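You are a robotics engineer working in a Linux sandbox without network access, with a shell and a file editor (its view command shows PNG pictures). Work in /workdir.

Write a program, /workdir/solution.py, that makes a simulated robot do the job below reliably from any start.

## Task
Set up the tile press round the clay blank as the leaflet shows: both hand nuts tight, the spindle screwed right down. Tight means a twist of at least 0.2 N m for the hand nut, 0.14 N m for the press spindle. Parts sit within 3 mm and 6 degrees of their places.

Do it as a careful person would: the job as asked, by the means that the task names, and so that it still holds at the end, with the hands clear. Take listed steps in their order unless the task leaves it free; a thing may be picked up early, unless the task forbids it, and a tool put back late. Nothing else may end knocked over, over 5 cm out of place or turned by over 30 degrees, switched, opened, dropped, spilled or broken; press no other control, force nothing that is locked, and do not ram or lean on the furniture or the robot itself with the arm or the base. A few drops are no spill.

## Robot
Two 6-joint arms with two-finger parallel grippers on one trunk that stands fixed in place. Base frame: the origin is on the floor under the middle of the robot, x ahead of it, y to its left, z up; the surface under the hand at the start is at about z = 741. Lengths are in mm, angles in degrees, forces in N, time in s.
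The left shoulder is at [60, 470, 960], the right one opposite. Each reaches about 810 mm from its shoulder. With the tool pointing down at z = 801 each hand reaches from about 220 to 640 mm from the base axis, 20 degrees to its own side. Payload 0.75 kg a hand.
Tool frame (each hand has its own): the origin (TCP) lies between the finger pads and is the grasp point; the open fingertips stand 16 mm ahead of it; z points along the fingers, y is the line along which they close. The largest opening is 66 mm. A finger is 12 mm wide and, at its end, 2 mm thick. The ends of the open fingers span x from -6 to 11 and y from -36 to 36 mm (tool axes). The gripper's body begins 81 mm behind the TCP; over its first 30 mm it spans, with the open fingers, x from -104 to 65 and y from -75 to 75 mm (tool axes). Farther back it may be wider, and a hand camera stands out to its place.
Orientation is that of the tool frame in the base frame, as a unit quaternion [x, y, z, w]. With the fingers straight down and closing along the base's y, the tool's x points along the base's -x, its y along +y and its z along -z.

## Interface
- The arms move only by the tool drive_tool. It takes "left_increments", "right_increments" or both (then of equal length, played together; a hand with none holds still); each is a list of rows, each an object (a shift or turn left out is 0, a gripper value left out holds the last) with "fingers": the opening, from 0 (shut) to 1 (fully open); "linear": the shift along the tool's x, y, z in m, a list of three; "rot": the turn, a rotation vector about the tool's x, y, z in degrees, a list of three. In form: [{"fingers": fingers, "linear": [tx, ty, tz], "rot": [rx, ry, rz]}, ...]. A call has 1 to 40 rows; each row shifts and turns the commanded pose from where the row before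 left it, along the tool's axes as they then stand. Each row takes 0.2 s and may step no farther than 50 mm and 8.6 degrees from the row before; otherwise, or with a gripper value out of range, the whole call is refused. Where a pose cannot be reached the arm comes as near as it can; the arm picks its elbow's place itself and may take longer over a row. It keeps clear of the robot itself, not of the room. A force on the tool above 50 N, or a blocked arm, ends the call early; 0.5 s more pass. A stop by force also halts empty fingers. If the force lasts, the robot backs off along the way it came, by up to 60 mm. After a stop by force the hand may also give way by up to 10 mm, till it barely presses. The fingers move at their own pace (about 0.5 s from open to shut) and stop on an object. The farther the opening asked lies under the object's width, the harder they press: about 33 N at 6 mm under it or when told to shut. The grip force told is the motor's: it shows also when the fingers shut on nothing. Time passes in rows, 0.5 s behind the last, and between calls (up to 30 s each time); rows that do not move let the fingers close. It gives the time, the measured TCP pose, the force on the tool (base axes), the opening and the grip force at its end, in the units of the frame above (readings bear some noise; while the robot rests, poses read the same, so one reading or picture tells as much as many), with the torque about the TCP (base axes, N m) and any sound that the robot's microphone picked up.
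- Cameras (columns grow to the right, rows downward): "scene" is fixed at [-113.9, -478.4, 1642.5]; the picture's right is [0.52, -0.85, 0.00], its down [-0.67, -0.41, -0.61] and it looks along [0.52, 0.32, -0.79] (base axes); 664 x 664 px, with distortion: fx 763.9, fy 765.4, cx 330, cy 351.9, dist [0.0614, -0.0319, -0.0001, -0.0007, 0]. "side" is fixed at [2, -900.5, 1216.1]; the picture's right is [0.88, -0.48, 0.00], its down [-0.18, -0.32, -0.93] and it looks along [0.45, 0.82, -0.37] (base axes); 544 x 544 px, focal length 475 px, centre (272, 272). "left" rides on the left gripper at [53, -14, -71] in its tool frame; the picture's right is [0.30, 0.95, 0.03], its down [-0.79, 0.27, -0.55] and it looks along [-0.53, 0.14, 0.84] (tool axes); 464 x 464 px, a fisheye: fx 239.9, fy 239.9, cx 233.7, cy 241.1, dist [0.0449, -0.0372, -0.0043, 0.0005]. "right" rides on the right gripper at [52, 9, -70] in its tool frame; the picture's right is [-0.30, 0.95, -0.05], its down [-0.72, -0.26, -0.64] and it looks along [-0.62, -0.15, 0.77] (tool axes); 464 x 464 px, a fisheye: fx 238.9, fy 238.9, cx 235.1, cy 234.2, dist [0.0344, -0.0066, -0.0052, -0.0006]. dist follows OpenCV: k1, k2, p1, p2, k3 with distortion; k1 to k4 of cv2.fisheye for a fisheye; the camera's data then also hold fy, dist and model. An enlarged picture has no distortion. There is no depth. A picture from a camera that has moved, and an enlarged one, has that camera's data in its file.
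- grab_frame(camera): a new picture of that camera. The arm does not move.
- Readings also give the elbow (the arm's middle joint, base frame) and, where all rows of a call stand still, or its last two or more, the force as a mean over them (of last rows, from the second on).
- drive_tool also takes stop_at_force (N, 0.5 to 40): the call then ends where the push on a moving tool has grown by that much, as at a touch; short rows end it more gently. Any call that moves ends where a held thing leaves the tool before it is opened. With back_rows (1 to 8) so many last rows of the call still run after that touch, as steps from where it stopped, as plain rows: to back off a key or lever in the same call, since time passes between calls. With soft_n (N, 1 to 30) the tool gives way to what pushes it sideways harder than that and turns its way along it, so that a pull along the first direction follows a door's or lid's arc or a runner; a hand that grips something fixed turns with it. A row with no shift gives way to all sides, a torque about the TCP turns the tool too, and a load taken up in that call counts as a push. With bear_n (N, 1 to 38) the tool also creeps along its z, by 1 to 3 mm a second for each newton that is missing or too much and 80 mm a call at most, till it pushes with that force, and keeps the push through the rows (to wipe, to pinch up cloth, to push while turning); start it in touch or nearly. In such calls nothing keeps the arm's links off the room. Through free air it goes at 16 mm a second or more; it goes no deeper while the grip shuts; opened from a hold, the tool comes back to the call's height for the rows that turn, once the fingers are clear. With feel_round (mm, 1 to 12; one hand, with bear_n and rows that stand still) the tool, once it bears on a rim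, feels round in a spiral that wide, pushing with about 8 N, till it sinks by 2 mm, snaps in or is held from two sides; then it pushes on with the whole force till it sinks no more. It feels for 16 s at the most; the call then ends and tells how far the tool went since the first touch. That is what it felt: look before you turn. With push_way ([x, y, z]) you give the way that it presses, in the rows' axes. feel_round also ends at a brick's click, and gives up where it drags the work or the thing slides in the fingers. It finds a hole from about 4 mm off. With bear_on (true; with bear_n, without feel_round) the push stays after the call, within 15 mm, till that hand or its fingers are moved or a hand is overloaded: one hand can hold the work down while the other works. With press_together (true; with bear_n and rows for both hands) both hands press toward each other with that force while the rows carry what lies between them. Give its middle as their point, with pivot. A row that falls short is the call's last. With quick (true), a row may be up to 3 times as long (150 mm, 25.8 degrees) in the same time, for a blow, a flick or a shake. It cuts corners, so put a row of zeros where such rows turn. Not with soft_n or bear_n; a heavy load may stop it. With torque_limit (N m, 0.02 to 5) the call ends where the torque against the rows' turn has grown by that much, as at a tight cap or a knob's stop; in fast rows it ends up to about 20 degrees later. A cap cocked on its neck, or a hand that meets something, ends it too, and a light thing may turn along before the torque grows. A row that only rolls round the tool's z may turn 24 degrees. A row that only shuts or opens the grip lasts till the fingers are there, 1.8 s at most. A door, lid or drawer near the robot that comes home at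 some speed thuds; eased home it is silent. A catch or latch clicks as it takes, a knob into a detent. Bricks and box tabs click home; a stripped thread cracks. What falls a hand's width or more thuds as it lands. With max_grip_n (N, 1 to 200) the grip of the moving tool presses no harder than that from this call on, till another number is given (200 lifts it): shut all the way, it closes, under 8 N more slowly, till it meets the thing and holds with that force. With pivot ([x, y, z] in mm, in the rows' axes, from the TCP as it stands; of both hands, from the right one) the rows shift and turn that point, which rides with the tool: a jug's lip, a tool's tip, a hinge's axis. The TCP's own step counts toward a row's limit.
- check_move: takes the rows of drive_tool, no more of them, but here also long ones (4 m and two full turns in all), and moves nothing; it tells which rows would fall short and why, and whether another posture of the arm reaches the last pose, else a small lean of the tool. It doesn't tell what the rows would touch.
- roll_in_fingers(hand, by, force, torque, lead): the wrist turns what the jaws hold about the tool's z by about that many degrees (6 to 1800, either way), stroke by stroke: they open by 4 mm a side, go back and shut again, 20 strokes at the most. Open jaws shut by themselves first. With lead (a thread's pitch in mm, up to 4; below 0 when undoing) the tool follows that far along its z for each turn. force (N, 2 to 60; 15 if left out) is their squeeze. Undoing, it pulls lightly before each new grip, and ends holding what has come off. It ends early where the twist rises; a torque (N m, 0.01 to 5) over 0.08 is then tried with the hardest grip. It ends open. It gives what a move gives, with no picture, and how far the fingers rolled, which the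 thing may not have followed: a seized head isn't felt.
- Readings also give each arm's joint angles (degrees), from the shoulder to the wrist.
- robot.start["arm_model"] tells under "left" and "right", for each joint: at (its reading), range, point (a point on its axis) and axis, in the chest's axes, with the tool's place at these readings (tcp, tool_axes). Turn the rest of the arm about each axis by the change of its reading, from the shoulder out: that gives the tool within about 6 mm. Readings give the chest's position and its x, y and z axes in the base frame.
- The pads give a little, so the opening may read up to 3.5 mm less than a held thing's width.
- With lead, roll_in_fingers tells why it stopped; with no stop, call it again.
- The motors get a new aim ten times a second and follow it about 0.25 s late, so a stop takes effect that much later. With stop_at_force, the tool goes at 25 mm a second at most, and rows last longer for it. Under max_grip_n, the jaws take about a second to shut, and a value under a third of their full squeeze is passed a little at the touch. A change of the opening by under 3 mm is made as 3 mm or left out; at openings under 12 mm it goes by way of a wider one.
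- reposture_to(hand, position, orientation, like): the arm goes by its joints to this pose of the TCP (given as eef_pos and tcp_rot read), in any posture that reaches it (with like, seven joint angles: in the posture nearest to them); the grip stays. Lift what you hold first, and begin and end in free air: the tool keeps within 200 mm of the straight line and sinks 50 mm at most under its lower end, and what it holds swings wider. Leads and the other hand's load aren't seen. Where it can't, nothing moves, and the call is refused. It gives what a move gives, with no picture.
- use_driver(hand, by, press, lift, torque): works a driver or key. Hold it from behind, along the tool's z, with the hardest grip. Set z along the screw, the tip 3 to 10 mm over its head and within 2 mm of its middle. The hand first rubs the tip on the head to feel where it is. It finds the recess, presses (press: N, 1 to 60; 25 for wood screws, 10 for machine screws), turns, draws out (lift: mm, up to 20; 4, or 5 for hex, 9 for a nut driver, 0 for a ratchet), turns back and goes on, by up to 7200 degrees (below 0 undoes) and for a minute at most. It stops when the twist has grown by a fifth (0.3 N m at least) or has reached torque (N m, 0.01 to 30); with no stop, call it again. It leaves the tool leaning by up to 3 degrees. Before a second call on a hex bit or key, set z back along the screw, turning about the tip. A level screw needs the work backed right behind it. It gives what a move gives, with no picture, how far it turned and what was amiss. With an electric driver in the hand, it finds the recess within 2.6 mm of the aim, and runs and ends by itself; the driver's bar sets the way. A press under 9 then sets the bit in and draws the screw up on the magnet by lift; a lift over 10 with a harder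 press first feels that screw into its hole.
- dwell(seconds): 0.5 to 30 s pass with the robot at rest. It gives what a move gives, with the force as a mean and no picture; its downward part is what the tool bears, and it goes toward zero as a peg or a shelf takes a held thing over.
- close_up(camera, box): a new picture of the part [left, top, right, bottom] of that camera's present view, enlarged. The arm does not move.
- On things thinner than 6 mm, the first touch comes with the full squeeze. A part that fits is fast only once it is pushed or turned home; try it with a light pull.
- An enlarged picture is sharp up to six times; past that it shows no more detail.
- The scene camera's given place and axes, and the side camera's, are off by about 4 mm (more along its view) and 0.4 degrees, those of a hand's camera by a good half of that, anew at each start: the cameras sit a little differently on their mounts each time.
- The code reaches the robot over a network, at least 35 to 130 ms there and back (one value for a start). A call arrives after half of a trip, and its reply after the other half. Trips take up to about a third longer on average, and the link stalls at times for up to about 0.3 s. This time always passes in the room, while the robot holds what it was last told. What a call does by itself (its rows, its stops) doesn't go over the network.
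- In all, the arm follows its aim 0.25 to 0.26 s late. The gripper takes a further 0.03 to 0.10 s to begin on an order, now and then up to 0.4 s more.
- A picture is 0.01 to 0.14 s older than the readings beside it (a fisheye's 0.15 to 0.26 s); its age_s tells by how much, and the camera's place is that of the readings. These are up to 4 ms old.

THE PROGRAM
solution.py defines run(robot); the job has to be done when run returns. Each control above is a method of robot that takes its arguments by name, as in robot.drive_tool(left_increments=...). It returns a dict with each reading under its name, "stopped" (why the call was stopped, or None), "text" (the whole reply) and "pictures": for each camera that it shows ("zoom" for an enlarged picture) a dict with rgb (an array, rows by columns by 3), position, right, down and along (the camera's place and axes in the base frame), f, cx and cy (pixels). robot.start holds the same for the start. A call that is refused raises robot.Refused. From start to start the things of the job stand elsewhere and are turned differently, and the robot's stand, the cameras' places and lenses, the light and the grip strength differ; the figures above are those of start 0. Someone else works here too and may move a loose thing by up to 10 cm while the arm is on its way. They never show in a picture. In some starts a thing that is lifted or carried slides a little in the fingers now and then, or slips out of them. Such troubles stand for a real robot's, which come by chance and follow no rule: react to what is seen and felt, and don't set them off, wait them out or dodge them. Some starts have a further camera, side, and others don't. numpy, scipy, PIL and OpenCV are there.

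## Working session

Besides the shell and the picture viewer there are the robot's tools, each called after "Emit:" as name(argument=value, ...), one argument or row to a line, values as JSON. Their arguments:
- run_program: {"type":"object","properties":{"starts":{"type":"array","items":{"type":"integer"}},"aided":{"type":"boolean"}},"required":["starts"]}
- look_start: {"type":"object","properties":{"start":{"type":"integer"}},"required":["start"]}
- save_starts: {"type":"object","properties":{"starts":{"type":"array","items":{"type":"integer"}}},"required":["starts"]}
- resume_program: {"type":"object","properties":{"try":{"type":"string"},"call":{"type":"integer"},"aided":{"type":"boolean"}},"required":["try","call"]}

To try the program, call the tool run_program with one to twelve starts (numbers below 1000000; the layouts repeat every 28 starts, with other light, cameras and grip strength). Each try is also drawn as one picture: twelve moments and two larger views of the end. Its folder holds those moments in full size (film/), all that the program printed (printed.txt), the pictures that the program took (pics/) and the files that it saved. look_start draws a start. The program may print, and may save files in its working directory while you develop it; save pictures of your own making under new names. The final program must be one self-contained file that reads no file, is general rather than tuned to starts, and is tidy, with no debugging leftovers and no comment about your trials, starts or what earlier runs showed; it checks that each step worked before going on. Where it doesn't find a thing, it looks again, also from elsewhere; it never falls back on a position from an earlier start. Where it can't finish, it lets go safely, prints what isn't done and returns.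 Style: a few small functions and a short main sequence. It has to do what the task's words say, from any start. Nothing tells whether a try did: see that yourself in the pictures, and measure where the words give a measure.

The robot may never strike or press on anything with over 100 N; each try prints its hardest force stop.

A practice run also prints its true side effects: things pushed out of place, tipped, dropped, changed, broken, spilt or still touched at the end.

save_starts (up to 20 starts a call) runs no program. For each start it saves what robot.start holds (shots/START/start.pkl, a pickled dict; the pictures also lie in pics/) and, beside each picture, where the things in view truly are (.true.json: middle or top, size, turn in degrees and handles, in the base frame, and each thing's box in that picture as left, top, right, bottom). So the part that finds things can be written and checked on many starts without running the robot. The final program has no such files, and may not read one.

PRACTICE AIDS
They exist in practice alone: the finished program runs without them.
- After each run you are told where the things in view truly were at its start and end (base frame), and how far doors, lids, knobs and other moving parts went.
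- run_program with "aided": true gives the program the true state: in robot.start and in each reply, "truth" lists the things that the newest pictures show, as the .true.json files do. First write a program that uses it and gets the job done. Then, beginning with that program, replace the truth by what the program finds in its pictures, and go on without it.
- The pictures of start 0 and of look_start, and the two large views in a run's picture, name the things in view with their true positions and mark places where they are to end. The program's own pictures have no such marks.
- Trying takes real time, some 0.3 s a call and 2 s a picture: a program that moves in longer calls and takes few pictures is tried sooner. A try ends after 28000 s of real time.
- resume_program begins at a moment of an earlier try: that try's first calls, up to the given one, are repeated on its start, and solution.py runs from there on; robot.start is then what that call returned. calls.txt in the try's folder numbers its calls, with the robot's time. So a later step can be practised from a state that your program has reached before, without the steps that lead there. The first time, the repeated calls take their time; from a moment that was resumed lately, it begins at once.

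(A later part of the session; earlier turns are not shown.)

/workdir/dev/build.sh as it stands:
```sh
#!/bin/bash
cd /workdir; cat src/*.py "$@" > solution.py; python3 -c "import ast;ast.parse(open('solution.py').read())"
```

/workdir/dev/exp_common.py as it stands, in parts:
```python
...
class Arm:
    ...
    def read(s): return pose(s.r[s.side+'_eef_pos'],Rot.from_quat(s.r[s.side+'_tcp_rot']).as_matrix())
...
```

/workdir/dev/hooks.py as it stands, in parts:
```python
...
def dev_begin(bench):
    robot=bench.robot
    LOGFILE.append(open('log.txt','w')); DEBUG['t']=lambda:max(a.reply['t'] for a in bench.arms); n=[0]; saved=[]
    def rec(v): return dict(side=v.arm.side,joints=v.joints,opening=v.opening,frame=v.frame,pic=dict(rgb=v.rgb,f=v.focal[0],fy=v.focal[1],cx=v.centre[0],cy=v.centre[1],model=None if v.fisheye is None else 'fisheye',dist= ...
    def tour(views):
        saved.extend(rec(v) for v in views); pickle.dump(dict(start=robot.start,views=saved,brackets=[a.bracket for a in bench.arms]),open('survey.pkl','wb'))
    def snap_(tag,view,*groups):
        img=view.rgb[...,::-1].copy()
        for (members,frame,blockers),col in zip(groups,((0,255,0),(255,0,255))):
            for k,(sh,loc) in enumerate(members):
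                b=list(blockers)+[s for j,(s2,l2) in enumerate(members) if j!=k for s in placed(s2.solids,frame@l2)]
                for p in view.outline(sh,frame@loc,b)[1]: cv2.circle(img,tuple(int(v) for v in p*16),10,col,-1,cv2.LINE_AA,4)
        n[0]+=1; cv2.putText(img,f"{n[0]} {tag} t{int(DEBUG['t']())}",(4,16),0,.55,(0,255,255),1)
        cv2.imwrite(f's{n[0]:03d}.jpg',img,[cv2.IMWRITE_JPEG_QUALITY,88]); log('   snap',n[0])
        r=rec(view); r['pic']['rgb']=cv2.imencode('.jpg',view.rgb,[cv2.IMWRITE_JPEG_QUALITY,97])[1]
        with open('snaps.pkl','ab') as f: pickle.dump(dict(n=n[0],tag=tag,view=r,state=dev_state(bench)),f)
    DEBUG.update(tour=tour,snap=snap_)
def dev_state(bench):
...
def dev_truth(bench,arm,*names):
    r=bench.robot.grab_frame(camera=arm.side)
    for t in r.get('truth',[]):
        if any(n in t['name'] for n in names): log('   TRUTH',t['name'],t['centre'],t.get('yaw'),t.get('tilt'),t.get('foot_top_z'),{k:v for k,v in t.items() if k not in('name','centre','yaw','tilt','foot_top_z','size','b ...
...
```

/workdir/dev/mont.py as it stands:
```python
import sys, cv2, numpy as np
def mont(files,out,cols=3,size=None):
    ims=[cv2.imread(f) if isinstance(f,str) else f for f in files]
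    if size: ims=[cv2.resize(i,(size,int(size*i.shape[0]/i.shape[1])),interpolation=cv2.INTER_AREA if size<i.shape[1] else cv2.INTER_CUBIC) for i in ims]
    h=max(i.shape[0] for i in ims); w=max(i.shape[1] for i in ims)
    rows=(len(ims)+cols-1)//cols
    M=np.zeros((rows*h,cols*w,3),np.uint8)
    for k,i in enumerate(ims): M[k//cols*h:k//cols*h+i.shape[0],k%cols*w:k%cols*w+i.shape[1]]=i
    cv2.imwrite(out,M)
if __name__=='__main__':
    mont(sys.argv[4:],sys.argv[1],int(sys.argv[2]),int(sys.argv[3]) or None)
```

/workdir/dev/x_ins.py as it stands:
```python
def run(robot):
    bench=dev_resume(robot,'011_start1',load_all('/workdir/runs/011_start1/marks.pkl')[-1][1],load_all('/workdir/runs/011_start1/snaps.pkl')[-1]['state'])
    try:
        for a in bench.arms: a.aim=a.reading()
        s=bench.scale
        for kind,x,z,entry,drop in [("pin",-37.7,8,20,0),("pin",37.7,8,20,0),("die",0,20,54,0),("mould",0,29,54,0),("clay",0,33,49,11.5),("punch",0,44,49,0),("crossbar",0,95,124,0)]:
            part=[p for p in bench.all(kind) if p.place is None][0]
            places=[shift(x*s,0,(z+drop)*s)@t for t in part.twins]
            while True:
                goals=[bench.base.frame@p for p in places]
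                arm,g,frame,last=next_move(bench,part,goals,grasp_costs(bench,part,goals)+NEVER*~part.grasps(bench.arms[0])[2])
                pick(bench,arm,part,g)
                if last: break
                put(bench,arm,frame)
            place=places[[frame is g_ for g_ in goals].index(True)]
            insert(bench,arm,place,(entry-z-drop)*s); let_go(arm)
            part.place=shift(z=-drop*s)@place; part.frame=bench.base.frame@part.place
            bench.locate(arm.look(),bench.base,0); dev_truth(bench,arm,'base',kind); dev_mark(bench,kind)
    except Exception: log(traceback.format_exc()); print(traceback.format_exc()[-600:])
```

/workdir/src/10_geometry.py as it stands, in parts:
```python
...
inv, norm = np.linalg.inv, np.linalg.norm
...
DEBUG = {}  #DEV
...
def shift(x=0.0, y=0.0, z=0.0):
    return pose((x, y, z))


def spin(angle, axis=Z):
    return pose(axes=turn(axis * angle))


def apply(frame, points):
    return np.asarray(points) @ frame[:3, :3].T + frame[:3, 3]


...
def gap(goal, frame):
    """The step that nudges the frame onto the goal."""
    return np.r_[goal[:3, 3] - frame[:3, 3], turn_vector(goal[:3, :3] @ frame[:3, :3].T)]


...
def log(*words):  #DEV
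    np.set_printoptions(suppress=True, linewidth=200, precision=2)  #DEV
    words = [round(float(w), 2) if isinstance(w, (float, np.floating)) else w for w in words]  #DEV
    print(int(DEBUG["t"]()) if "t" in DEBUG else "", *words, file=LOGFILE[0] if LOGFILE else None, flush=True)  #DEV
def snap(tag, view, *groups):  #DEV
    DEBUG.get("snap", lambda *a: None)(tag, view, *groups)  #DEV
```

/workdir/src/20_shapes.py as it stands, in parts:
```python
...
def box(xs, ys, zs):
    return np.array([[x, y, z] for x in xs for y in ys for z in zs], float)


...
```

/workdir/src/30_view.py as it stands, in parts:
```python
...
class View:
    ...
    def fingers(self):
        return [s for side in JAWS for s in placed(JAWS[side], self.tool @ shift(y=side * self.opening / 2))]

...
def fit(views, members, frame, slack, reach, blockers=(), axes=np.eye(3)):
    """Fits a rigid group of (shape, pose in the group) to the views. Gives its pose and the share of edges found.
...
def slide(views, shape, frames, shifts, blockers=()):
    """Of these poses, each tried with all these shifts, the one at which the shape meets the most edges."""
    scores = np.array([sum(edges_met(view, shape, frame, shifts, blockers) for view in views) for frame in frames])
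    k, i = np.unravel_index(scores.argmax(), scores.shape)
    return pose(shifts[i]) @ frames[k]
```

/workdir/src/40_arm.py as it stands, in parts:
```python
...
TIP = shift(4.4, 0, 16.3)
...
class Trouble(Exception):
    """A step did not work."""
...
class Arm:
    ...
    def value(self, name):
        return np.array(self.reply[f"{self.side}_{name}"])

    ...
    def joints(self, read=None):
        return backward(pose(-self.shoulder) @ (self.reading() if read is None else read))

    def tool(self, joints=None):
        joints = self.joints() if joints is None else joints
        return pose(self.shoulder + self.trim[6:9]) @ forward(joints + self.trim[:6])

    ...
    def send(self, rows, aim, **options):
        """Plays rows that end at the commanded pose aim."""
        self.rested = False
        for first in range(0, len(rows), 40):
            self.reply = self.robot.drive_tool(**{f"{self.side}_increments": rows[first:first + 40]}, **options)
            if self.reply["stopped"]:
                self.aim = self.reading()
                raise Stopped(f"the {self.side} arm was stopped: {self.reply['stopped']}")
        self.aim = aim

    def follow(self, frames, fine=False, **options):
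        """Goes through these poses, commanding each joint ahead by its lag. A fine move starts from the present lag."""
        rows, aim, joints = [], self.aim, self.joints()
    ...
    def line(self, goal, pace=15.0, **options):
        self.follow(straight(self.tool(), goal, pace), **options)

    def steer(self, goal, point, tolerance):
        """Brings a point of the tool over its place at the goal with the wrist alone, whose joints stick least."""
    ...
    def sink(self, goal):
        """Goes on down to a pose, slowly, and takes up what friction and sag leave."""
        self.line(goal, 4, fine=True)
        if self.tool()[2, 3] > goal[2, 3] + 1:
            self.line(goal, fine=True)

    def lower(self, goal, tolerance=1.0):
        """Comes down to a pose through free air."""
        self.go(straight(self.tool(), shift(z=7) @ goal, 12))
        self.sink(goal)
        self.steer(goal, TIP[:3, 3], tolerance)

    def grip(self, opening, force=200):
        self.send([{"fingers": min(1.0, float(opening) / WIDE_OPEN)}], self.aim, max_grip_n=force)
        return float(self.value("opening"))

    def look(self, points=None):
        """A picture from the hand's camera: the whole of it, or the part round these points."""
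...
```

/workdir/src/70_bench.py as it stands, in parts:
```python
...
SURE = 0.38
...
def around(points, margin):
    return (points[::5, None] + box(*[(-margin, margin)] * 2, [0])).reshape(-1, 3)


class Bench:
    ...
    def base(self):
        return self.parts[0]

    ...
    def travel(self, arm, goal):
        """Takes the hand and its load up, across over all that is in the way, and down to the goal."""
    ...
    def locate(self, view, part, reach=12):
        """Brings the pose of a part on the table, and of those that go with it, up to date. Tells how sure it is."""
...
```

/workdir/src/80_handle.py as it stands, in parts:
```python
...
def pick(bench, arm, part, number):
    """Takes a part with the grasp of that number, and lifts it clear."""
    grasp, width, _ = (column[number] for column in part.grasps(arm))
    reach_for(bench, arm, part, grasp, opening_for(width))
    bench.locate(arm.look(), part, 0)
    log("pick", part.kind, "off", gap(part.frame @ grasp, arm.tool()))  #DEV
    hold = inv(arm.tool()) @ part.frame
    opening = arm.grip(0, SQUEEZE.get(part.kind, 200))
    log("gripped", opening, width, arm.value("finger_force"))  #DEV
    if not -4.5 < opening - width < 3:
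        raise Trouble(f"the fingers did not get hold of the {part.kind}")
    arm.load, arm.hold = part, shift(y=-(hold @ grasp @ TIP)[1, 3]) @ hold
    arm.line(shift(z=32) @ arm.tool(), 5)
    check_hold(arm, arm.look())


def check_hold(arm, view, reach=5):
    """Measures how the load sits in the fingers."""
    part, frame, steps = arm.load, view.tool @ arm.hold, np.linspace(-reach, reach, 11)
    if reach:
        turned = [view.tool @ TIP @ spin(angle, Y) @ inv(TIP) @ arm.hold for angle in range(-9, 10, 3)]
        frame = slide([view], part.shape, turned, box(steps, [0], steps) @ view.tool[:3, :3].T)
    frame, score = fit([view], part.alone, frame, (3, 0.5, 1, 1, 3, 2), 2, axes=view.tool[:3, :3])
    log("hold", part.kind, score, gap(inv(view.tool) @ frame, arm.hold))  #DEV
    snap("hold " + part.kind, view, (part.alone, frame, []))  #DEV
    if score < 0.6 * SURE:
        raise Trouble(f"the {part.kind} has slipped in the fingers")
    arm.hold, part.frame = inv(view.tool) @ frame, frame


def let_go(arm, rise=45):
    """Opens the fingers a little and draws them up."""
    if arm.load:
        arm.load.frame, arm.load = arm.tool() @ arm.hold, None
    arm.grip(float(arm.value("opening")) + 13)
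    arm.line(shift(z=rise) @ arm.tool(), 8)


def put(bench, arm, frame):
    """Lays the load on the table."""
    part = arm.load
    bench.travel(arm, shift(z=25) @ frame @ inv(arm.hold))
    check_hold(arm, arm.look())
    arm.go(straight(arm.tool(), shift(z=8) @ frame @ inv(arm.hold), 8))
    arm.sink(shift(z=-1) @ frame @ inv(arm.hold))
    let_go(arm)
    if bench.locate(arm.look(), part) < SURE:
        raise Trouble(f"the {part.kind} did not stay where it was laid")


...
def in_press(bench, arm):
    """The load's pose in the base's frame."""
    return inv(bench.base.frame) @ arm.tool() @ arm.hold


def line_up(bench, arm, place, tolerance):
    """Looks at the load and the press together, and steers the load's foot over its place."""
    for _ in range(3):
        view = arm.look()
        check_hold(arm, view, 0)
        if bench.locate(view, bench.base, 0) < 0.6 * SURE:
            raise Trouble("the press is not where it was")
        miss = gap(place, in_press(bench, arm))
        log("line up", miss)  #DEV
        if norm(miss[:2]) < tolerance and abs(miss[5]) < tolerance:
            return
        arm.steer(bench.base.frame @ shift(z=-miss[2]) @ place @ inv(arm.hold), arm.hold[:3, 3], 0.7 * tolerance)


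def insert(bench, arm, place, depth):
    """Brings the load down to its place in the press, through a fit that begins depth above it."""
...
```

```bash
cd /workdir && cat runs/013_start1/log.txt | grep -v snap | cut -c1-200
```

```text
198 plan pin 0.01 now 0.01 direct 0.01 arm 0 goal [451.69 176.58 756.51] lean 4.89 5.05 w 7.52
205 locate pin 0.61 [-0.04  0.2   0.34 -0.11 -0.01 -0.08]
209 locate pin 0.55 [ 0.19  0.12 -0.14  0.02 -0.01 -0.02]
214 locate pin 0.59 [ 0.27  0.17  0.5   0.12 -0.11 -0.03]
214 pick pin off [0.03 0.81 1.68 0.17 0.56 0.01]
215 gripped 6.0 7.52 33.0
218 hold pin 0.43 [-1.87  0.23  5.28 -0.64 -3.21  0.07]
223 hold pin 0.42 [-1.74  0.16  3.7   0.37  4.55 -0.14]
223 locate base 0.73 [ 0.29  1.11 -0.28  0.24 -0.16 -0.08]
227 hold pin 0.47 [ 0.05 -0.    0.01  0.23  0.66 -0.1 ]
227 locate base 0.69 [-0.22  0.15 -0.18  0.09 -0.02 -0.05]
227 line up [ -0.04  -0.5  -12.38  -0.38   0.54  -0.19]
230 hold pin 0.49 [ 0.85 -0.18  0.09  0.34  1.4  -0.18]
230 locate base 0.66 [-0.33 -0.    0.13  0.01 -0.01  0.06]
230 line up [ -0.71  -0.09 -11.05  -0.37   1.96   0.06]
237 hold pin 0.51 [ 1.1  -0.07  0.01  0.12  1.59 -0.06]
237 locate base 0.74 [ 0.29 -0.12  0.11  0.06 -0.01 -0.05]
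237 line up [ -0.39  -0.15 -10.33  -0.59   3.27  -0.52]
242 probe 11.28 [-0.18  0.2   5.52  0.56 -3.27  0.16] [-1.3  0.8  1.2]
243 hold pin 0.37 [-3.27 -0.03  3.95  0.1  -1.49 -0.05]
243 locate base 0.64 [-0.13  0.22 -0.1   0.02 -0.03 -0.04]
243   seen [-4.    0.25  1.97  0.71 -1.79  0.21]
245 down [-6.09  0.12 -2.7   0.63 -1.33  0.22] [-0.3  0.   2.6]
249 locate base 0.66 [ 0.04 -0.31 -0.12 -0.25  0.09 -0.  ]
249    TRUTH press base [424.0, 200.0, 806.0] -41.0 0 [747.0, 865.0] {}
249    TRUTH guide pin [290.0, 265.0, 773.0] 55.0 0 [752.0, 795.0] {}
249    TRUTH guide pin [451.0, 176.0, 776.0] 15.0 0 [754.0, 798.0] {}
249    TRUTH press spindle [418.0, -137.0, 762.0] -180.0 73 [728.0, 795.0] {}
249    TRUTH pin holder [293.0, 247.0, 756.0] -78.0 0 [747.0, 766.0] {}
249    TRUTH spindle holder [551.0, -127.0, 766.0] -71.0 0 [747.0, 785.0] {}
249 MARK pin
249 plan pin 0.01 now 0.01 direct 0.01 arm 0 goal [397.95 223.92 756.  ] lean 4.79 4.95 w 7.52
255 locate pin 0.54 [-0.81  0.92 -1.39  0.13 -0.11  0.36]
259 locate pin 0.56 [-0.41 -0.15  1.13  0.14 -0.09 -0.24]
262 locate pin 0.58 [-0.23 -0.11  0.11 -0.    0.   -0.17]
262 pick pin off [-0.69 -0.62  0.3   0.15 -0.34 -0.27]
263 gripped 6.2 7.52 32.4
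266 hold pin 0.59 [-1.59  0.18  3.1  -0.11  0.16 -0.02]
272 hold pin 0.46 [-0.93 -0.04  3.96 -0.35 -2.94 -0.17]
272 locate base 0.71 [-0.04 -0.4  -0.34 -0.05 -0.13 -0.06]
278 hold pin 0.52 [ 0.94 -0.11  0.13 -0.04  1.15 -0.02]
278 locate base 0.64 [ 0.29  0.57  0.13  0.16 -0.04 -0.04]
278 line up [ -1.8   -0.01 -13.32  -0.09   1.91  -0.21]
280 hold pin 0.48 [ 1.02 -0.04  0.06  0.08  1.32  0.03]
280 locate base 0.72 [-0.23 -0.18  0.11 -0.07  0.04  0.04]
280 line up [ -1.07   0.04 -12.86  -0.19   2.84   0.21]
287 hold pin 0.46 [ 0.6  -0.06  0.07  0.12  0.81  0.04]
287 locate base 0.69 [-0.24  0.15 -0.05 -0.09  0.05  0.07]
287 line up [ -0.96   0.08 -12.82  -0.26   3.51   0.05]
290 probe 11.28 [-1.9  -0.52  6.53  0.07 -3.08  0.09] [ 0.6 -0.9  1.9]
291 hold pin 0.52 [ 0.51 -0.05  1.18 -0.27  2.11 -0.06]
291 locate base 0.63 [ 0.53 -0.14  0.1   0.   -0.03 -0.06]
291   seen [-0.74 -0.19  5.35 -0.17 -5.22  0.16]
293 down [-4.63 -0.25  2.49 -0.17 -4.35  0.17] [-1.  -1.2 16.7]
297 locate base 0.58 [-0.44 -0.49  0.11 -0.08  0.04  0.07]
297    TRUTH press base [424.0, 200.0, 806.0] -41.0 0 [747.0, 865.0] {}
297    TRUTH guide pin [416.0, 208.0, 771.0] 49.0 90 [767.0, 776.0] {}
297    TRUTH guide pin [451.0, 176.0, 776.0] 15.0 0 [754.0, 798.0] {}
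297    TRUTH press spindle [418.0, -137.0, 762.0] -180.0 73 [728.0, 795.0] {}
297    TRUTH pin holder [293.0, 247.0, 756.0] -78.0 0 [747.0, 766.0] {}
297    TRUTH spindle holder [551.0, -127.0, 766.0] -71.0 0 [747.0, 785.0] {}
297 MARK pin
297 plan die 0.01 now 0.01 direct 0.01 arm 0 goal [424.56 200.27 767.37] lean 5.04 4.82 w 52.63
302 locate die 0.79 [-0.7  -0.31 -0.    0.08 -0.29  0.01]
306 locate die 0.77 [-0.08 -0.05 -0.37  0.1  -0.2  -0.1 ]
309 locate die 0.76 [-0.08  0.03  0.18  0.08 -0.09  0.02]
309 pick die off [ 0.16  0.39  0.84  0.06 -0.15 -0.01]
311 gripped 51.8 52.63 33.3
314 hold die 0.7 [ 0.17  0.06  0.   -0.28  0.07 -0.1 ]
319 hold die 0.67 [ 0.21 -0.21 -0.32  0.36  0.06 -0.06]
319 locate base 0.59 [ 0.44  0.35  0.46  0.08 -0.07  0.04]
324 hold die 0.71 [-0.02 -0.06 -0.11  0.27 -0.07  0.09]
324 locate base 0.65 [-0.12  0.11 -0.16 -0.06  0.07  0.02]
324 line up [ -0.03  -0.32 -32.89  -0.65  -0.16   0.3 ]
326 probe 31.96 [-0.1   0.35 23.88  0.65  0.16 -0.3 ] [ 1.2 -0.8  0.8]
327 hold die 0.71 [-0.02  0.02 -0.02 -0.08 -0.21 -0.04]
327 locate base 0.58 [ 0.02 -0.06 -0.01 -0.06  0.12 -0.03]
327   seen [ 0.04  0.32 23.81  0.44  0.42 -0.23]
330 down [-2.02  0.1   6.44  0.36  0.88  0.02] [-9.2  5.7 21.2]
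334 locate base 0.34 [-0.17  0.09  0.06  0.02 -0.02  0.06]
334    TRUTH press base [424.0, 200.0, 806.0] -41.0 0 [747.0, 865.0] {}
334    TRUTH flower die [422.0, 197.0, 781.0] 141.0 15 [768.0, 793.0] {}
334 MARK die
334 plan mould 0.0 now 0.0 direct 0.0 arm 0 goal [424.92 200.69 776.13] lean 0.11 0.12 w 52.63
338 locate mould 0.65 [-0.68  0.45 -0.42  0.    0.09 -0.31]
342 locate mould 0.67 [-0.3   0.34  0.5  -0.05 -0.04  0.18]
345 locate mould 0.62 [ 0.19 -0.12  0.04 -0.05 -0.14 -0.03]
345 pick mould off [-0.22 -0.31  0.89 -0.34 -0.05 -0.13]
347 gripped 52.1 52.63 32.9
350 hold mould 0.6 [-2.42 -0.15  1.71  0.19 -2.72 -0.2 ]
355 hold mould 0.76 [ 1.42  0.04 -1.88  0.    1.33 -0.07]
355 locate base 0.4 [-0.05 -0.18  0.12  0.03 -0.09 -0.04]
359 hold mould 0.73 [-0.07 -0.05 -0.02 -0.25 -0.27 -0.  ]
359 locate base 0.47 [-0.05  0.12 -0.27 -0.02  0.02  0.02]
359 line up [ -0.4   -0.17 -25.39   0.28  -0.42  -0.07]
361 probe 23.5 [ 0.23  0.17 16.57 -0.33  0.53  0.06] [0.9 0.1 0.1]
362 hold mould 0.74 [ 0.04  0.06 -0.15  0.09  0.07  0.11]
362 locate base 0.45 [0.03 0.05 0.46 0.02 0.03 0.08]
362   seen [ 0.27  0.17 16.16 -0.24  0.49 -0.12]
364 down [-2.17  0.44  7.29 -0.34  1.32 -0.01] [-5.5  3.9 24.7]
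368 locate base 0.36 [-0.15 -0.24 -0.38  0.06  0.06  0.01]
368    TRUTH press base [424.0, 200.0, 806.0] -41.0 0 [747.0, 865.0] {}
368    TRUTH tile mould [422.0, 196.0, 794.0] -39.0 11 [779.0, 808.0] {}
368 MARK mould
368 plan clay 0.0 now 0.0 direct 0.0 arm 0 goal [424.8  200.68 791.  ] lean 0.08 0.14 w 40.41
375 locate clay 0.74 [-0.16 -0.87 -0.49 -0.05  0.    0.29]
379 locate clay 0.77 [ 0.2   0.11  0.18  0.05 -0.06  0.05]
384 locate clay 0.77 [-0.06 -0.13 -0.13  0.08 -0.08 -0.02]
384 pick clay off [-0.83 -0.39  0.7   0.01 -0.19 -0.26]
385 gripped 40.1 40.41 3.6
389 hold clay 0.7 [ -1.09  -0.03   1.74   0.26 -11.94  -0.04]
394 hold clay 0.65 [ 1.72 -0.03 -2.27 -0.03  4.42 -0.48]
394 locate base 0.45 [-0.13 -0.13 -0.28  0.04  0.12  0.02]
404 hold clay 0.6 [ 0.05 -0.13 -0.14 -0.13 -0.16 -1.31]
404 locate base 0.5 [ 0.12 -0.03 -0.2  -0.11  0.08 -0.09]
404 line up [-0.31  1.64 -7.26 -1.48 -0.57 -1.36]
411 hold clay 0.53 [-0.47  0.01 -0.35  0.06 -1.   -0.78]
411 locate base 0.51 [-0.01  0.07  0.16  0.11 -0.1   0.12]
411 line up [-0.15  1.3  -8.2  -4.59 -1.72 -0.92]
418 hold clay 0.6 [ 0.16  0.02 -0.18  0.03 -0.58  0.02]
418 locate base 0.4 [-0.11  0.09  0.09  0.02 -0.01 -0.15]
418 line up [ 0.37 -0.53 -8.5  -6.   -2.57 -0.1 ]
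426 probe 4.23 [-1.42  0.8   7.85  5.42  2.82 -0.16] [-2.1  8.4 20.1]
427 hold clay 0.7 [-1.11  0.07  0.74  0.03  7.38  0.41]
427 locate base 0.39 [ 0.08 -0.24 -0.47 -0.08 -0.04  0.05]
427   seen [-2.55  0.69  7.45  5.1  -4.51 -0.96]
433 hold clay 0.41 [ 0.69 -0.05  0.26  0.15  0.39 -1.51]
433 locate base 0.38 [-0.04  0.08  0.34  0.01  0.09  0.03]
433 line up [-0.13 -0.54 -6.71  0.4   0.38 -1.23]
435 hold clay 0.44 [ 0.02 -0.04  0.27  0.14  0.   -0.56]
435 locate base 0.4 [ 0.22  0.03 -0.08 -0.01 -0.03 -0.03]
435 line up [ 0.07 -0.34 -6.31  0.29  0.32 -0.64]
437 hold clay 0.44 [-0.04 -0.05  0.17  0.14 -0.26 -0.22]
437 locate base 0.43 [ 0.05  0.02 -0.03 -0.02  0.06  0.09]
437 line up [-0.19  0.09 -6.19  0.5   0.16  0.1 ]
439 probe 4.23 [-0.8  -0.18  5.76 -0.52  0.21 -0.11] [-4.4  3.3 16.9]
440 hold clay 0.51 [-0.32 -0.1   1.04 -0.06 -2.56 -0.14]
440 locate base 0.42 [-0.02  0.21  0.02  0.1  -0.04 -0.07]
440   seen [-1.54 -0.34  4.69 -0.43  2.86 -0.04]
446 hold clay 0.5 [-0.03 -0.01  0.12  0.13 -0.57 -0.31]
446 locate base 0.47 [-0.18 -0.11 -0.2   0.01 -0.02 -0.  ]
446 line up [ 0.32  0.5  -5.74 -0.27 -0.42 -0.28]
453 hold clay 0.49 [-0.23 -0.05 -0.01  0.07 -0.84 -0.07]
453 locate base 0.47 [-0.12 -0.28  0.27 -0.18  0.02  0.04]
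453 line up [ 0.34  0.81 -5.24 -0.96 -1.29  0.03]
456 hold clay 0.45 [-0.15 -0.01  0.12  0.11 -0.17 -0.11]
456 locate base 0.42 [-0.01  0.06 -0.01  0.05 -0.03  0.01]
456 line up [ 0.61  0.07 -5.12 -1.48 -1.48 -0.21]
464 probe 4.23 [-1.11 -0.04  4.8   1.92  1.64  0.01] [-1.1  4.1 12.3]
465 hold clay 0.45 [-4.15 -0.34  4.95 -0.13 -9.72  0.66]
465 locate base 0.38 [ 0.2   0.04  0.03 -0.02  0.03 -0.03]
465   seen [-5.11  0.65 -0.43  2.63 11.44 -0.62]
471 hold clay 0.4 [-0.28  0.02 -0.27 -0.18 -1.6   1.63]
471 locate base 0.43 [ 0.02  0.13  0.36 -0.02 -0.02 -0.02]
471 line up [-0.01 -0.57 -2.05 -0.42 -1.64  1.92]
474 hold clay 0.43 [-0.07  0.04 -0.14 -0.08 -0.88  1.28]
474 locate base 0.43 [-0.14  0.13 -0.11  0.02  0.02 -0.09]
474 line up [ 0.21  0.06 -2.28  0.02 -2.48  1.12]
479 hold clay 0.43 [-0.05  0.04 -0.16 -0.05 -0.17  0.7 ]
479 locate base 0.46 [-0.02 -0.07 -0.21 -0.12 -0.06  0.11]
479 line up [ 0.01  0.2  -2.63  0.18 -2.48  0.85]
482 probe 4.23 [-3.01 -0.45  1.92 -0.5   3.44  0.22] [-0.1 -0.3  1.1]
483 hold clay 0.47 [0.51 0.09 0.17 0.06 0.83 0.17]
483 locate base 0.43 [ 0.18  0.15  0.28  0.01 -0.    0.01]
483   seen [-2.36 -0.25  1.61 -0.4   2.6   0.1 ]
485 Traceback (most recent call last):
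  File "solution.py", line 1278, in run
    insert(bench,arm,place,(entry-z-drop)*s); let_go(arm)
    ~~~~~~^^^^^^^^^^^^^^^^^^^^^^^^^^^^^^^^^^
  File "solution.py", line 1211, in insert
    raise Trouble(f"the {arm.load.kind} does not go in")
<run_path>.Trouble: the clay does not go in
```

```bash
cd /workdir && cat > dev/sm.py <<'E'
import sys,cv2
sys.path.insert(0,'/workdir/dev')
from mont import mont
# sm.py run cols crop(x0,y0,x1,y1|-) size n...
run,cols,crop,size=sys.argv[1:5]
ims=[cv2.imread(f'/workdir/runs/{run}/s{int(n):03d}.jpg') for n in sys.argv[5:]]
if crop!='-':
    a,b,c,d=map(int,crop.split(',')); ims=[i[b:d,a:c] for i in ims]
mont(ims,'/tmp/m.png',int(cols),int(size))
E
python3 dev/sm.py 013_start1 5 170,140,310,350 280 3 4 5 11 13 18 19 20 26 28
```

```text
(no output)
```

View /tmp/m.png

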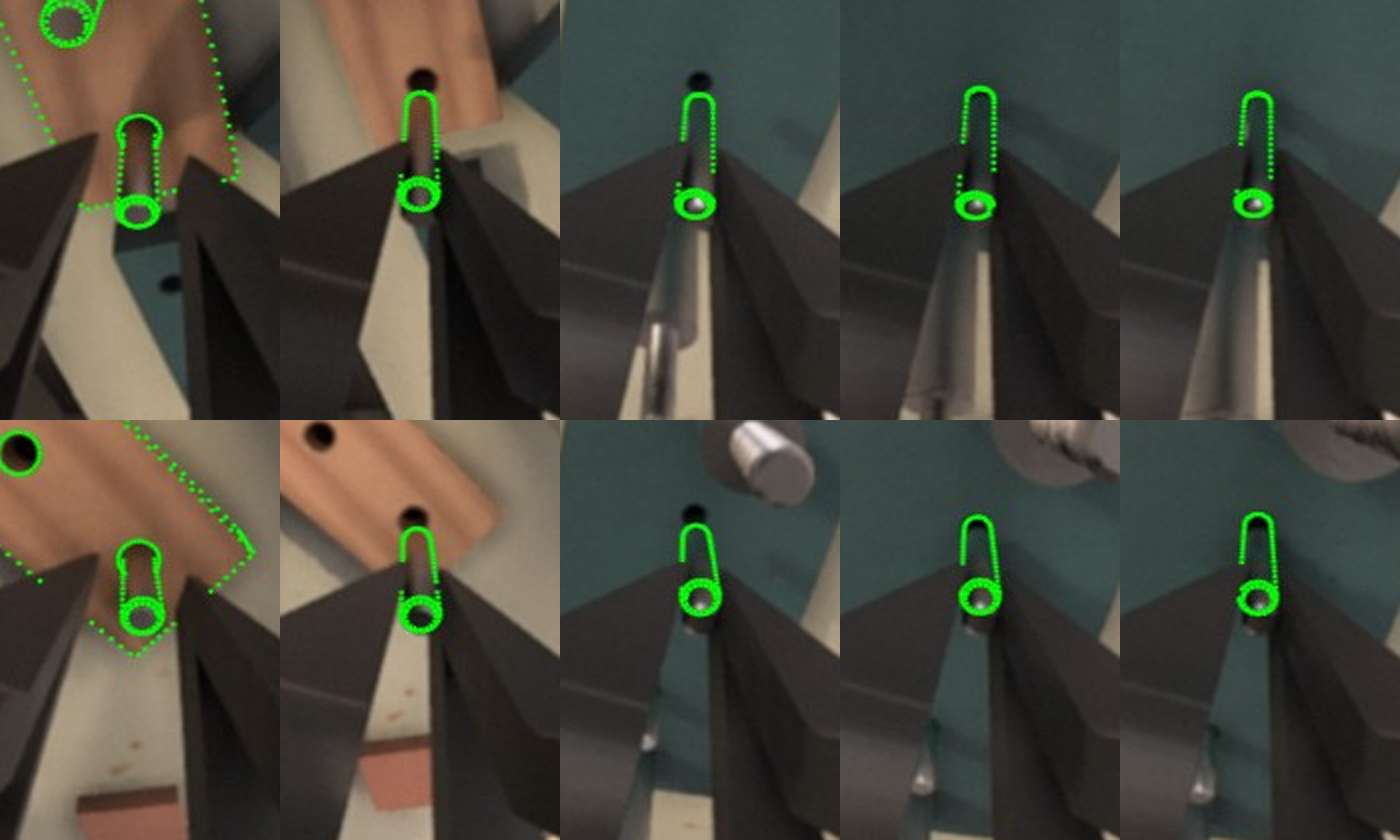

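```bash
cd /workdir && grep -A1 -E "hold (clay|die|mould)" runs/013_start1/log.txt | grep snap | awk '{printf "%s:%s ",$1,$3}' | cut -c1-200; python3 dev/sm.py 013_start1 3 - 440 34 35 38 54 55 57
```

```text
314:34 319:35 324:37 327:39 350:45 355:46 359:48 362:50 389:56 394:57 404:59 411:61 418:63 427:65 433:67 435:69 437:71 440:73 446:75 453:77 456:79 465:81 471:83 474:85 479:87 483:89 
```

View /tmp/m.png

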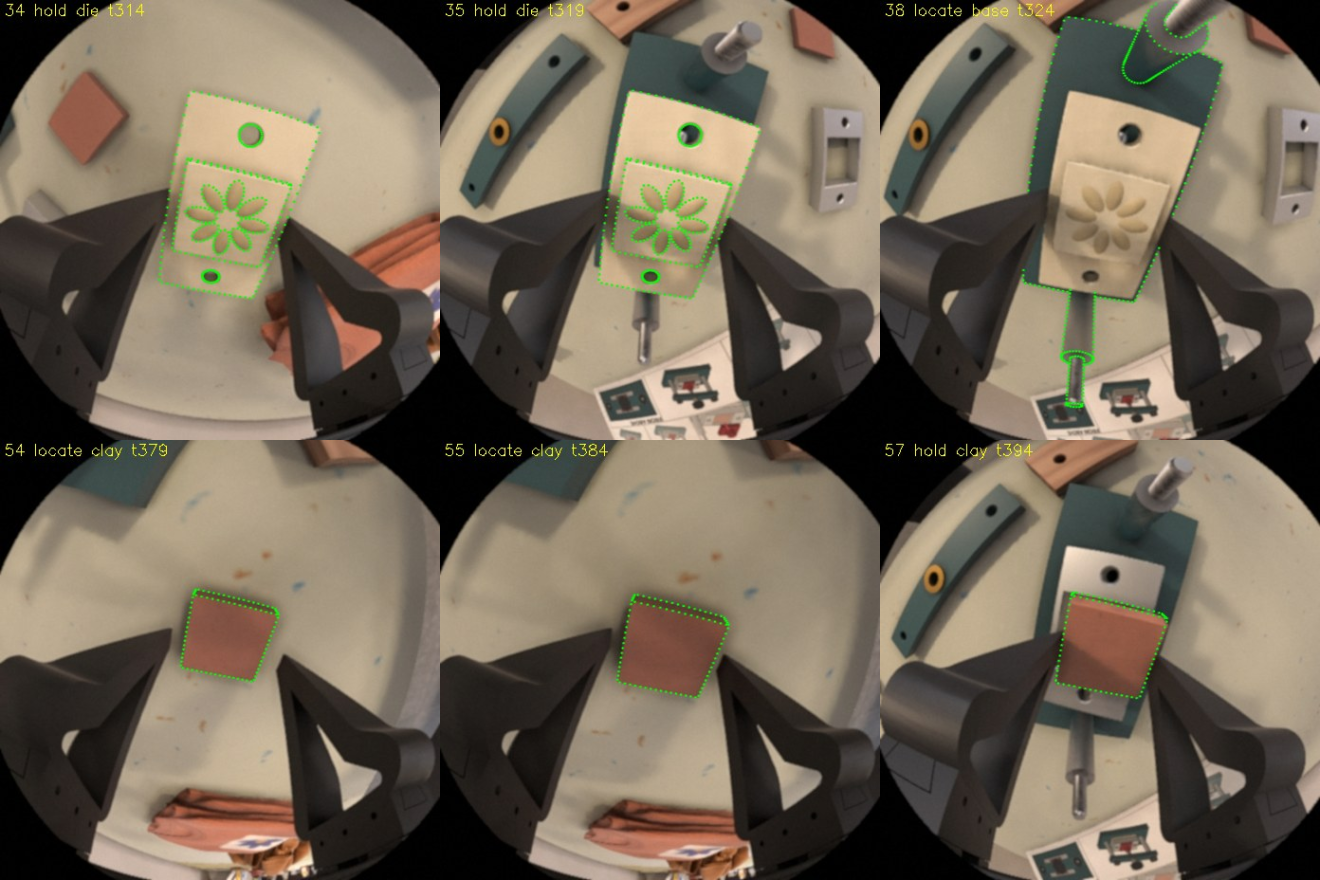

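```bash
cd /workdir && python3 - <<'E'
p='/workdir/src/80_handle.py'; s=open(p).read()
a=s.index("def check_hold("); b=s.index("def let_go(")
s=s[:a]+'''def check_hold(arm):
    """Measures how the load sits in the fingers. It is taken to have slid only where the picture says so clearly."""
    part = arm.load
    view = arm.look(None if np.ptp(part.shape.points) > 85 else around(apply(arm.tool() @ arm.hold, part.shape.points), 18))
    start, axes, steps = view.tool @ arm.hold, view.tool[:3, :3], np.linspace(-7, 7, 21)
    frame, score = fit([view], part.alone, start, (0.7, 0.4, 0.3, 0.5, 0.5, 1.5), 1.2, axes=axes)
    turned = [view.tool @ TIP @ spin(angle, Y) @ inv(TIP) @ arm.hold for angle in range(-16, 17, 4)]
    slid = [fit([view], part.alone, slide([view], part.shape, [guess], box(steps, [0], steps) @ axes.T), (5, 0.5, 5, 1, 8, 2), 1.5, axes=axes)
            for guess in turned]
    other, other_score = max(slid, key=lambda found: found[1])
    log("hold", part.kind, score, gap(inv(view.tool) @ frame, arm.hold), other_score, gap(inv(view.tool) @ other, arm.hold))  #DEV
    snap("hold " + part.kind, view, (part.alone, frame, []), *[(part.alone, other, [])] * bool(other_score > score + 0.1))  #DEV
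    if other_score > score + 0.1:
        frame, score = other, other_score
    if score < 0.5 * SURE:
        raise Trouble(f"the {part.kind} has slipped in the fingers")
    arm.hold, part.frame = inv(view.tool) @ frame, frame


'''+s[b:]
s=s.replace("check_hold(arm, arm.look())","check_hold(arm)")
a=s.index("def line_up(")
s=s[:a]+'''def line_up(bench, arm, place, tolerance=0.45):
    """Looks at the press, and steers the load's foot over its place."""
    for _ in range(2):
        if bench.locate(arm.look(), bench.base, 0) < 0.6 * SURE:
            raise Trouble("the press is not where it was")
        miss = gap(place, in_press(bench, arm))
        log("line up", miss)  #DEV
        if norm(miss[:2]) < tolerance and abs(miss[5]) < tolerance:
            return
        arm.steer(bench.base.frame @ shift(z=-miss[2]) @ place @ inv(arm.hold), arm.hold[:3, 3], 0.7 * tolerance)


def insert(bench, arm, place, depth):
    """Brings the load down to its place in the press, through a fit that begins depth above it."""
    def goal(height):
        return bench.base.frame @ shift(z=height) @ place @ inv(arm.hold)

    bench.travel(arm, goal(depth + 25))
    check_hold(arm)
    if bench.locate(arm.look(), bench.base) < SURE:
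        raise Trouble("the press is not where it was")
    for attempt in range(4):
        arm.lower(goal(depth + 3))
        line_up(bench, arm, place)
        log("lined", gap(in_press(bench, arm), place))  #DEV
        arm.touch_down(gap(in_press(bench, arm), place)[2])
        log("probe", depth, gap(in_press(bench, arm), place), arm.value("ft_force"))  #DEV
        if gap(in_press(bench, arm), place)[2] < min(3.5, 0.6 * depth) or DEBUG.get("any"):
            return
        arm.line(goal(depth + 20), 5)
        check_hold(arm)
    raise Trouble(f"the {arm.load.kind} does not go in")
'''
s=s.replace('''    arm.sink(shift(z=-1) @ frame @ inv(arm.hold))
''','''    arm.touch_down((arm.tool() @ arm.hold - frame)[2, 3] + 2)
''')
open(p,'w').write(s)
p='/workdir/src/40_arm.py'; s=open(p).read()
s=s.replace("    def grip(self",'''    def touch_down(self, depth):
        """Goes straight down by so much, in short steps, but no farther once something holds the hand up."""
        start = self.tool()
        for down in np.linspace(0, depth, int(max(depth, 0) / 6) + 2)[1:]:
            self.line(shift(z=-down) @ start, 2.5, fine=True)
            log("   down", down, gap(self.tool(), start)[:3], self.value("ft_force"))  #DEV
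            if self.tool()[2, 3] > start[2, 3] - down + 2.5:
                return

    def grip(self''')
open(p,'w').write(s)
p='/workdir/dev/x_ins.py'; s=open(p).read()
s=s.replace("dev_truth(bench,arm,'base',kind)","dev_truth(bench,arm,{'pin':'guide'}.get(kind,kind))")
open(p,'w').write(s)
E
dev/build.sh dev/hooks.py dev/x_ins.py
```

```text
(no output)
```

Emit:
resume_program(
  try="011_start1",
  call=138,
  aided=true,
)

```text
start 1: the program ran to its end; ended at 547 s after 349 calls; force stops 0; side effects: the hand isn't clear of press head; picture: runs/014_start1/film.png
truly, at the start (base frame, mm): press base middle [492.0, 138.0, 806.0], turned -41.0 degrees; guide pin middle [290.0, 263.0, 773.0], turned 55.0 degrees; guide pin middle [298.0, 226.0, 773.0], turned -46.0 degrees; flower die middle [365.0, 464.0, 753.0], turned -167.0 degrees; tile mould middle [476.0, 347.0, 756.0], turned -17.0 degrees; clay blank middle [360.0, 368.0, 752.0], turned -114.0 degrees; square punch middle [503.0, -29.0, 760.0], turned 32.0 degrees; press crossbar middle [321.0, 99.0, 756.0], turned -77.0 degrees; hand nut middle [336.0, -95.0, 754.0], turned -5.0 degrees; hand nut middle [354.0, -140.0, 754.0], turned -66.0 degrees; press spindle middle [418.0, -137.0, 762.0], turned -180.0 degrees; spindle holder middle [551.0, -127.0, 766.0], turned -71.0 degrees; pin holder middle [294.0, 245.0, 756.0], turned -78.0 degrees; folded orange t-shirt middle [413.0, 669.0, 777.0]
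truly, at the end (base frame, mm): press base middle [424.0, 200.0, 806.0], turned -41.0 degrees; guide pin middle [397.0, 224.0, 776.0], turned -7.0 degrees; guide pin middle [452.0, 177.0, 777.0], turned 15.0 degrees; flower die middle [425.0, 200.0, 774.0], turned 139.0 degrees; tile mould middle [425.0, 200.0, 785.0], turned -40.0 degrees; clay blank middle [425.0, 203.0, 785.0], turned 140.0 degrees; square punch middle [425.0, 201.0, 803.0], turned -40.0 degrees; press crossbar middle [307.0, 45.0, 756.0], turned -76.0 degrees; hand nut middle [336.0, -95.0, 754.0], turned -5.0 degrees; hand nut middle [354.0, -140.0, 754.0], turned -66.0 degrees; press spindle middle [418.0, -137.0, 762.0], turned -180.0 degrees; pin holder middle [291.0, 247.0, 756.0], turned -79.0 degrees; spindle holder middle [551.0, -127.0, 766.0], turned -71.0 degrees
Traceback (most recent call last):
  File "solution.py", line 1281, in run
    pick(bench,arm,part,g)
    ~~~~^^^^^^^^^^^^^^^^^^
  File "solution.py", line 1130, in pick
    reach_for(bench, arm, part, grasp, opening_for(width))
    ~~~~~~~~~^^^^^^^^^^^^^^^^^^^^^^^^^^^^^^^^^^^^^^^^^^^^^
  File "solution.py", line 1122, in reach_for
    raise Trouble(f"the {part.kind} has been moved")
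<run_path>.Trouble: the crossbar has been moved
```

```bash
cd /workdir && cat runs/014_start1/log.txt | grep -vE "snap|locate|line up|   down|MARK|pick" | tr -s ' ' | cut -c1-170
```

```text
198 plan pin 0.01 now 0.01 direct 0.01 arm 0 goal [451.69 176.58 756.51] lean 4.89 5.05 w 7.52
215 gripped 6.2 7.52 33.3
218 hold pin 0.54 [-0.23 0.14 0.12 -0.05 -0.14 0. ] 0.54 [-0.9 0.33 1.26 0. 0.16 -0. ]
223 hold pin 0.47 [-0.29 0.08 0.06 -0.08 -0.16 0.02] 0.48 [ 1.12 0.08 2.79 0.63 5.66 -0.42]
227 lined [-0.32 0.07 14.34 0.4 0.05 0.05]
230 probe 11.28 [-0.64 -0.09 1.22 0.41 0.05 0.19] [ 1.1 -1. 2. ]
234 TRUTH guide pin [288.0, 265.0, 773.0] 54.0 0 [752.0, 795.0] {}
234 TRUTH guide pin [450.0, 176.0, 776.0] 20.0 0 [754.0, 798.0] {}
234 plan pin 0.01 now 0.01 direct 0.01 arm 0 goal [397.71 224.39 756.14] lean 4.85 4.97 w 7.52
250 gripped 6.0 7.52 33.3
253 hold pin 0.55 [-0.32 -0.12 0.04 0.48 -0.34 0.29] 0.55 [-0.66 -0.07 -0.05 0.43 -1.04 0.04]
259 hold pin 0.49 [-0.07 0.06 -0.01 -0.05 -0.03 -0.03] 0.49 [-0.05 0.07 -0.15 -0.12 -0.23 -0.08]
276 lined [-1.17 -0.42 9.44 0.25 0.42 0.03]
277 probe 11.28 [-1.68 -0.56 9.33 0.21 0.53 0.03] [-2. 2.7 7.6]
280 hold pin 0.5 [ 0.13 0.05 -0.02 -0.12 0.14 -0.17] 0.5 [ 0.22 0.04 -0.14 -0.13 0.16 -0.19]
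284 lined [-0.07 -0.41 11.55 0.3 -0.04 0.1 ]
285 probe 11.28 [-1.48 -0.62 10.01 0.26 0.31 0.32] [-1. 0.7 3.9]
288 hold pin 0.48 [ 0.01 0.03 -0.04 -0. 0.11 -0.04] 0.48 [ 0.12 0. -0.26 -0.02 0.05 -0.06]
304 lined [ 0.56 -0.17 9.46 -0.21 -0.23 0.42]
305 probe 11.28 [-0.49 0.3 8.73 0.17 0.06 0.33] [-3.5 3.1 5.4]
308 hold pin 0.47 [ 0.02 0.02 0. -0.06 -0.04 -0.06] 0.47 [ 0.01 0.03 -0.01 -0.07 -0.06 -0.05]
318 lined [ 0.18 0.34 11.16 0.11 0.14 -0.16]
320 probe 11.28 [-0.44 -0.02 0.42 0.13 0.39 -0.16] [0. 1.4 2.1]
324 TRUTH guide pin [397.0, 223.0, 776.0] 0.0 0 [754.0, 798.0] {}
324 TRUTH guide pin [450.0, 176.0, 776.0] 20.0 0 [754.0, 798.0] {}
324 plan die 0.01 now 0.01 direct 0.01 arm 0 goal [424.8 200.83 767.05] lean 5.04 4.86 w 52.63
338 gripped 51.8 52.63 33.0
341 hold die 0.71 [ 0.08 0.03 -0.02 -0.12 -0.08 0.09] 0.71 [ 0.08 0.05 -0.03 -0.25 -0.1 0.07]
346 hold die 0.67 [ 0.14 -0.13 -0.16 0.12 0.13 -0.01] 0.67 [ 0.2 -0.21 -0.3 0.38 0.19 0.01]
360 lined [ 0.28 0.15 31.46 0.14 0. 0.05]
361 probe 31.96 [-1.75 -0.17 29.21 0.06 0.47 0.05] [ 0.6 -0.4 0.8]
364 hold die 0.66 [ 0.04 -0.05 -0.11 0.12 0.03 -0.05] 0.66 [ 0.08 -0.09 -0.2 0.31 0.08 -0.03]
373 lined [-0.03 0.38 33.04 0.05 -0.38 -0.03]
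380 probe 31.96 [ 0.32 0.32 0.7 0.05 -0.38 -0.03] [-0.3 -0.7 0.6]
384 TRUTH flower die [424.0, 199.0, 774.0] 139.0 0 [768.0, 780.0] {}
384 plan mould 0.0 now 0.0 direct 0.0 arm 0 goal [424.57 200.51 776.27] lean 0.11 0.1 w 52.63
399 gripped 52.1 52.63 33.5
402 hold mould 0.55 [ 0. -0. -0.03 0. -0.13 0.11] 0.63 [-1.24 0.13 0.31 -0.43 -0.7 -0.08]
407 hold mould 0.76 [-0.11 -0. -0.03 -0.14 -0.04 -0.26] 0.75 [-0.25 -0.04 -0.45 -0.02 -0.49 -0.28]
423 lined [-1.24 0.18 23.49 0.63 0.47 -0.34]
425 probe 23.5 [-2.59 -1.16 21.56 0.24 0.81 -0.23] [ 0.2 -0.4 1.2]
427 hold mould 0.74 [-0.07 -0.04 -0.07 -0.11 -0.25 -0.14] 0.74 [-0.15 -0.03 -0.16 -0.16 -0.61 -0.14]
431 lined [-0.37 0.1 25.72 0.14 0.16 -0.1 ]
437 probe 23.5 [-1.25 0.77 1.27 0.16 0.41 -0.1 ] [ 1.4 -0.9 -0.6]
441 TRUTH tile mould [424.0, 199.0, 785.0] -41.0 0 [776.0, 795.0] {}
441 plan clay 0.0 now 0.0 direct 0.0 arm 0 goal [424.99 200.38 790.61] lean 0.08 0.14 w 40.41
457 gripped 40.1 40.41 3.5
460 hold clay 0.74 [-0.26 0.18 -0.44 -0.06 -0.28 -0.3 ] 0.74 [-0.31 0.17 -0.36 -0.09 -1.01 -0.26]
466 hold clay 0.74 [ 0.24 0. -0.25 -0.17 -0.34 -0.05] 0.74 [ 0.34 0. -0.45 -0.32 -0.3 -0.03]
479 lined [ 0.15 -0.13 7.48 0.11 -0.48 0.03]
481 probe 4.23 [ 1.57 0.42 -0.52 0.16 -0.58 -0.08] [-3.3 3.4 5.2]
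485 TRUTH clay blank [425.0, 203.0, 785.0] 140.0 0 [780.0, 790.0] {}
485 plan punch 0.7 now 0.53 direct 0.7 arm 0 goal [424.6 201.16 790.23] lean 25.05 24.87 w 20.68
503 gripped 19.2 20.68 32.7
506 hold punch 0.77 [-0.15 0.16 -0.2 -0.11 0.08 -0.76] 0.77 [-0.1 0.17 -0.33 -0.12 0.08 -0.84]
517 hold punch 0.61 [ 0.06 0.1 -0.12 -0.08 -0.2 -0.62] 0.66 [ 0.87 0.08 -1.18 -0.54 0.25 0.23]
529 lined [-0.1 -0.32 6.24 -0.38 0.17 -0.02]
531 probe 4.7 [-2.36 -0.4 2.68 -0.35 0.87 -0.49] [0.2 0.3 3.9]
535 TRUTH square punch [425.0, 201.0, 803.0] -40.0 0 [790.0, 817.0] {}
535 plan crossbar 0.0 now 0.0 direct 0.0 arm 0 goal [425.55 199.06 838.43] lean 0.17 0.39 w 30.08
547 Traceback (most recent call last):
 File "solution.py", line 1281, in run
 ~~~~^^^^^^^^^^^^^^^^^^
 reach_for(bench, arm, part, grasp, opening_for(width))
 ~~~~~~~~~^^^^^^^^^^^^^^^^^^^^^^^^^^^^^^^^^^^^^^^^^^^^^
 File "solution.py", line 1122, in reach_for
 raise Trouble(f"the {part.kind} has been moved")
<run_path>.Trouble: the crossbar has been moved
```

```bash
cd /workdir && python3 - <<'E'
p='/workdir/src/40_arm.py'; s=open(p).read()
s=s.replace('''        self.aim = aim

''','''        self.aim = aim
        DEBUG.get("trace", lambda *a: None)(self, rows)  #DEV

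''')
open(p,'w').write(s)
p='/workdir/dev/hooks.py'; s=open(p).read()
s=s.replace("    DEBUG.update(tour=tour,snap=snap_)","""    def trace(a,rows):
        with open('trace.pkl','ab') as f: pickle.dump(dict(t=a.reply['t'],side=a.side,cmd=a.joints(a.aim),read=a.joints(),angles=a.value('joint angles'),force=a.value('ft_force'),rows=len(rows),who=[fr.name for fr in traceback.extract_stack()[-6:-2]],tip=apply(a.tool(),TIP[:3,3])),f)
    DEBUG.update(tour=tour,snap=snap_,trace=trace)""")
open(p,'w').write(s)
p='/workdir/dev/x_ins.py'; s=open(p).read()
s=s.replace('("crossbar",0,95,124,0)]:','("crossbar",0,95,124,0)][:4]:')
open(p,'w').write(s)
E
dev/build.sh dev/hooks.py dev/x_ins.py
```

```text
(no output)
```

Emit:
resume_program(
  try="011_start1",
  call=138,
)

```text
start 1: the program ran to its end; ended at 389 s after 194 calls; force stops 0; side effects: none; picture: runs/015_start1/film.png
truly, at the start (base frame, mm): press base middle [492.0, 138.0, 806.0], turned -41.0 degrees; guide pin middle [290.0, 263.0, 773.0], turned 55.0 degrees; guide pin middle [298.0, 226.0, 773.0], turned -46.0 degrees; flower die middle [365.0, 464.0, 753.0], turned -167.0 degrees; tile mould middle [476.0, 347.0, 756.0], turned -17.0 degrees; clay blank middle [360.0, 368.0, 752.0], turned -114.0 degrees; square punch middle [503.0, -29.0, 760.0], turned 32.0 degrees; press crossbar middle [321.0, 99.0, 756.0], turned -77.0 degrees; hand nut middle [336.0, -95.0, 754.0], turned -5.0 degrees; hand nut middle [354.0, -140.0, 754.0], turned -66.0 degrees; press spindle middle [418.0, -137.0, 762.0], turned -180.0 degrees; spindle holder middle [551.0, -127.0, 766.0], turned -71.0 degrees; pin holder middle [294.0, 245.0, 756.0], turned -78.0 degrees; folded orange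 t-shirt middle [413.0, 669.0, 777.0]
truly, at the end (base frame, mm): press base middle [424.0, 200.0, 806.0], turned -41.0 degrees; guide pin middle [397.0, 223.0, 776.0], turned 37.0 degrees; guide pin middle [451.0, 176.0, 776.0], turned 16.0 degrees; flower die middle [424.0, 200.0, 774.0], turned 139.0 degrees; tile mould middle [424.0, 199.0, 785.0], turned -41.0 degrees; clay blank middle [360.0, 368.0, 752.0], turned -114.0 degrees; square punch middle [503.0, -29.0, 760.0], turned 32.0 degrees; press crossbar middle [321.0, 99.0, 756.0], turned -77.0 degrees; hand nut middle [336.0, -95.0, 754.0], turned -5.0 degrees; hand nut middle [354.0, -140.0, 754.0], turned -66.0 degrees; press spindle middle [418.0, -137.0, 762.0], turned -180.0 degrees; pin holder middle [292.0, 248.0, 756.0], turned -79.0 degrees; spindle holder middle [551.0, -127.0, 766.0], turned -71.0 degrees; leaflet middle [780.0, 88.0, 887.0], turned -72.0 degrees
```

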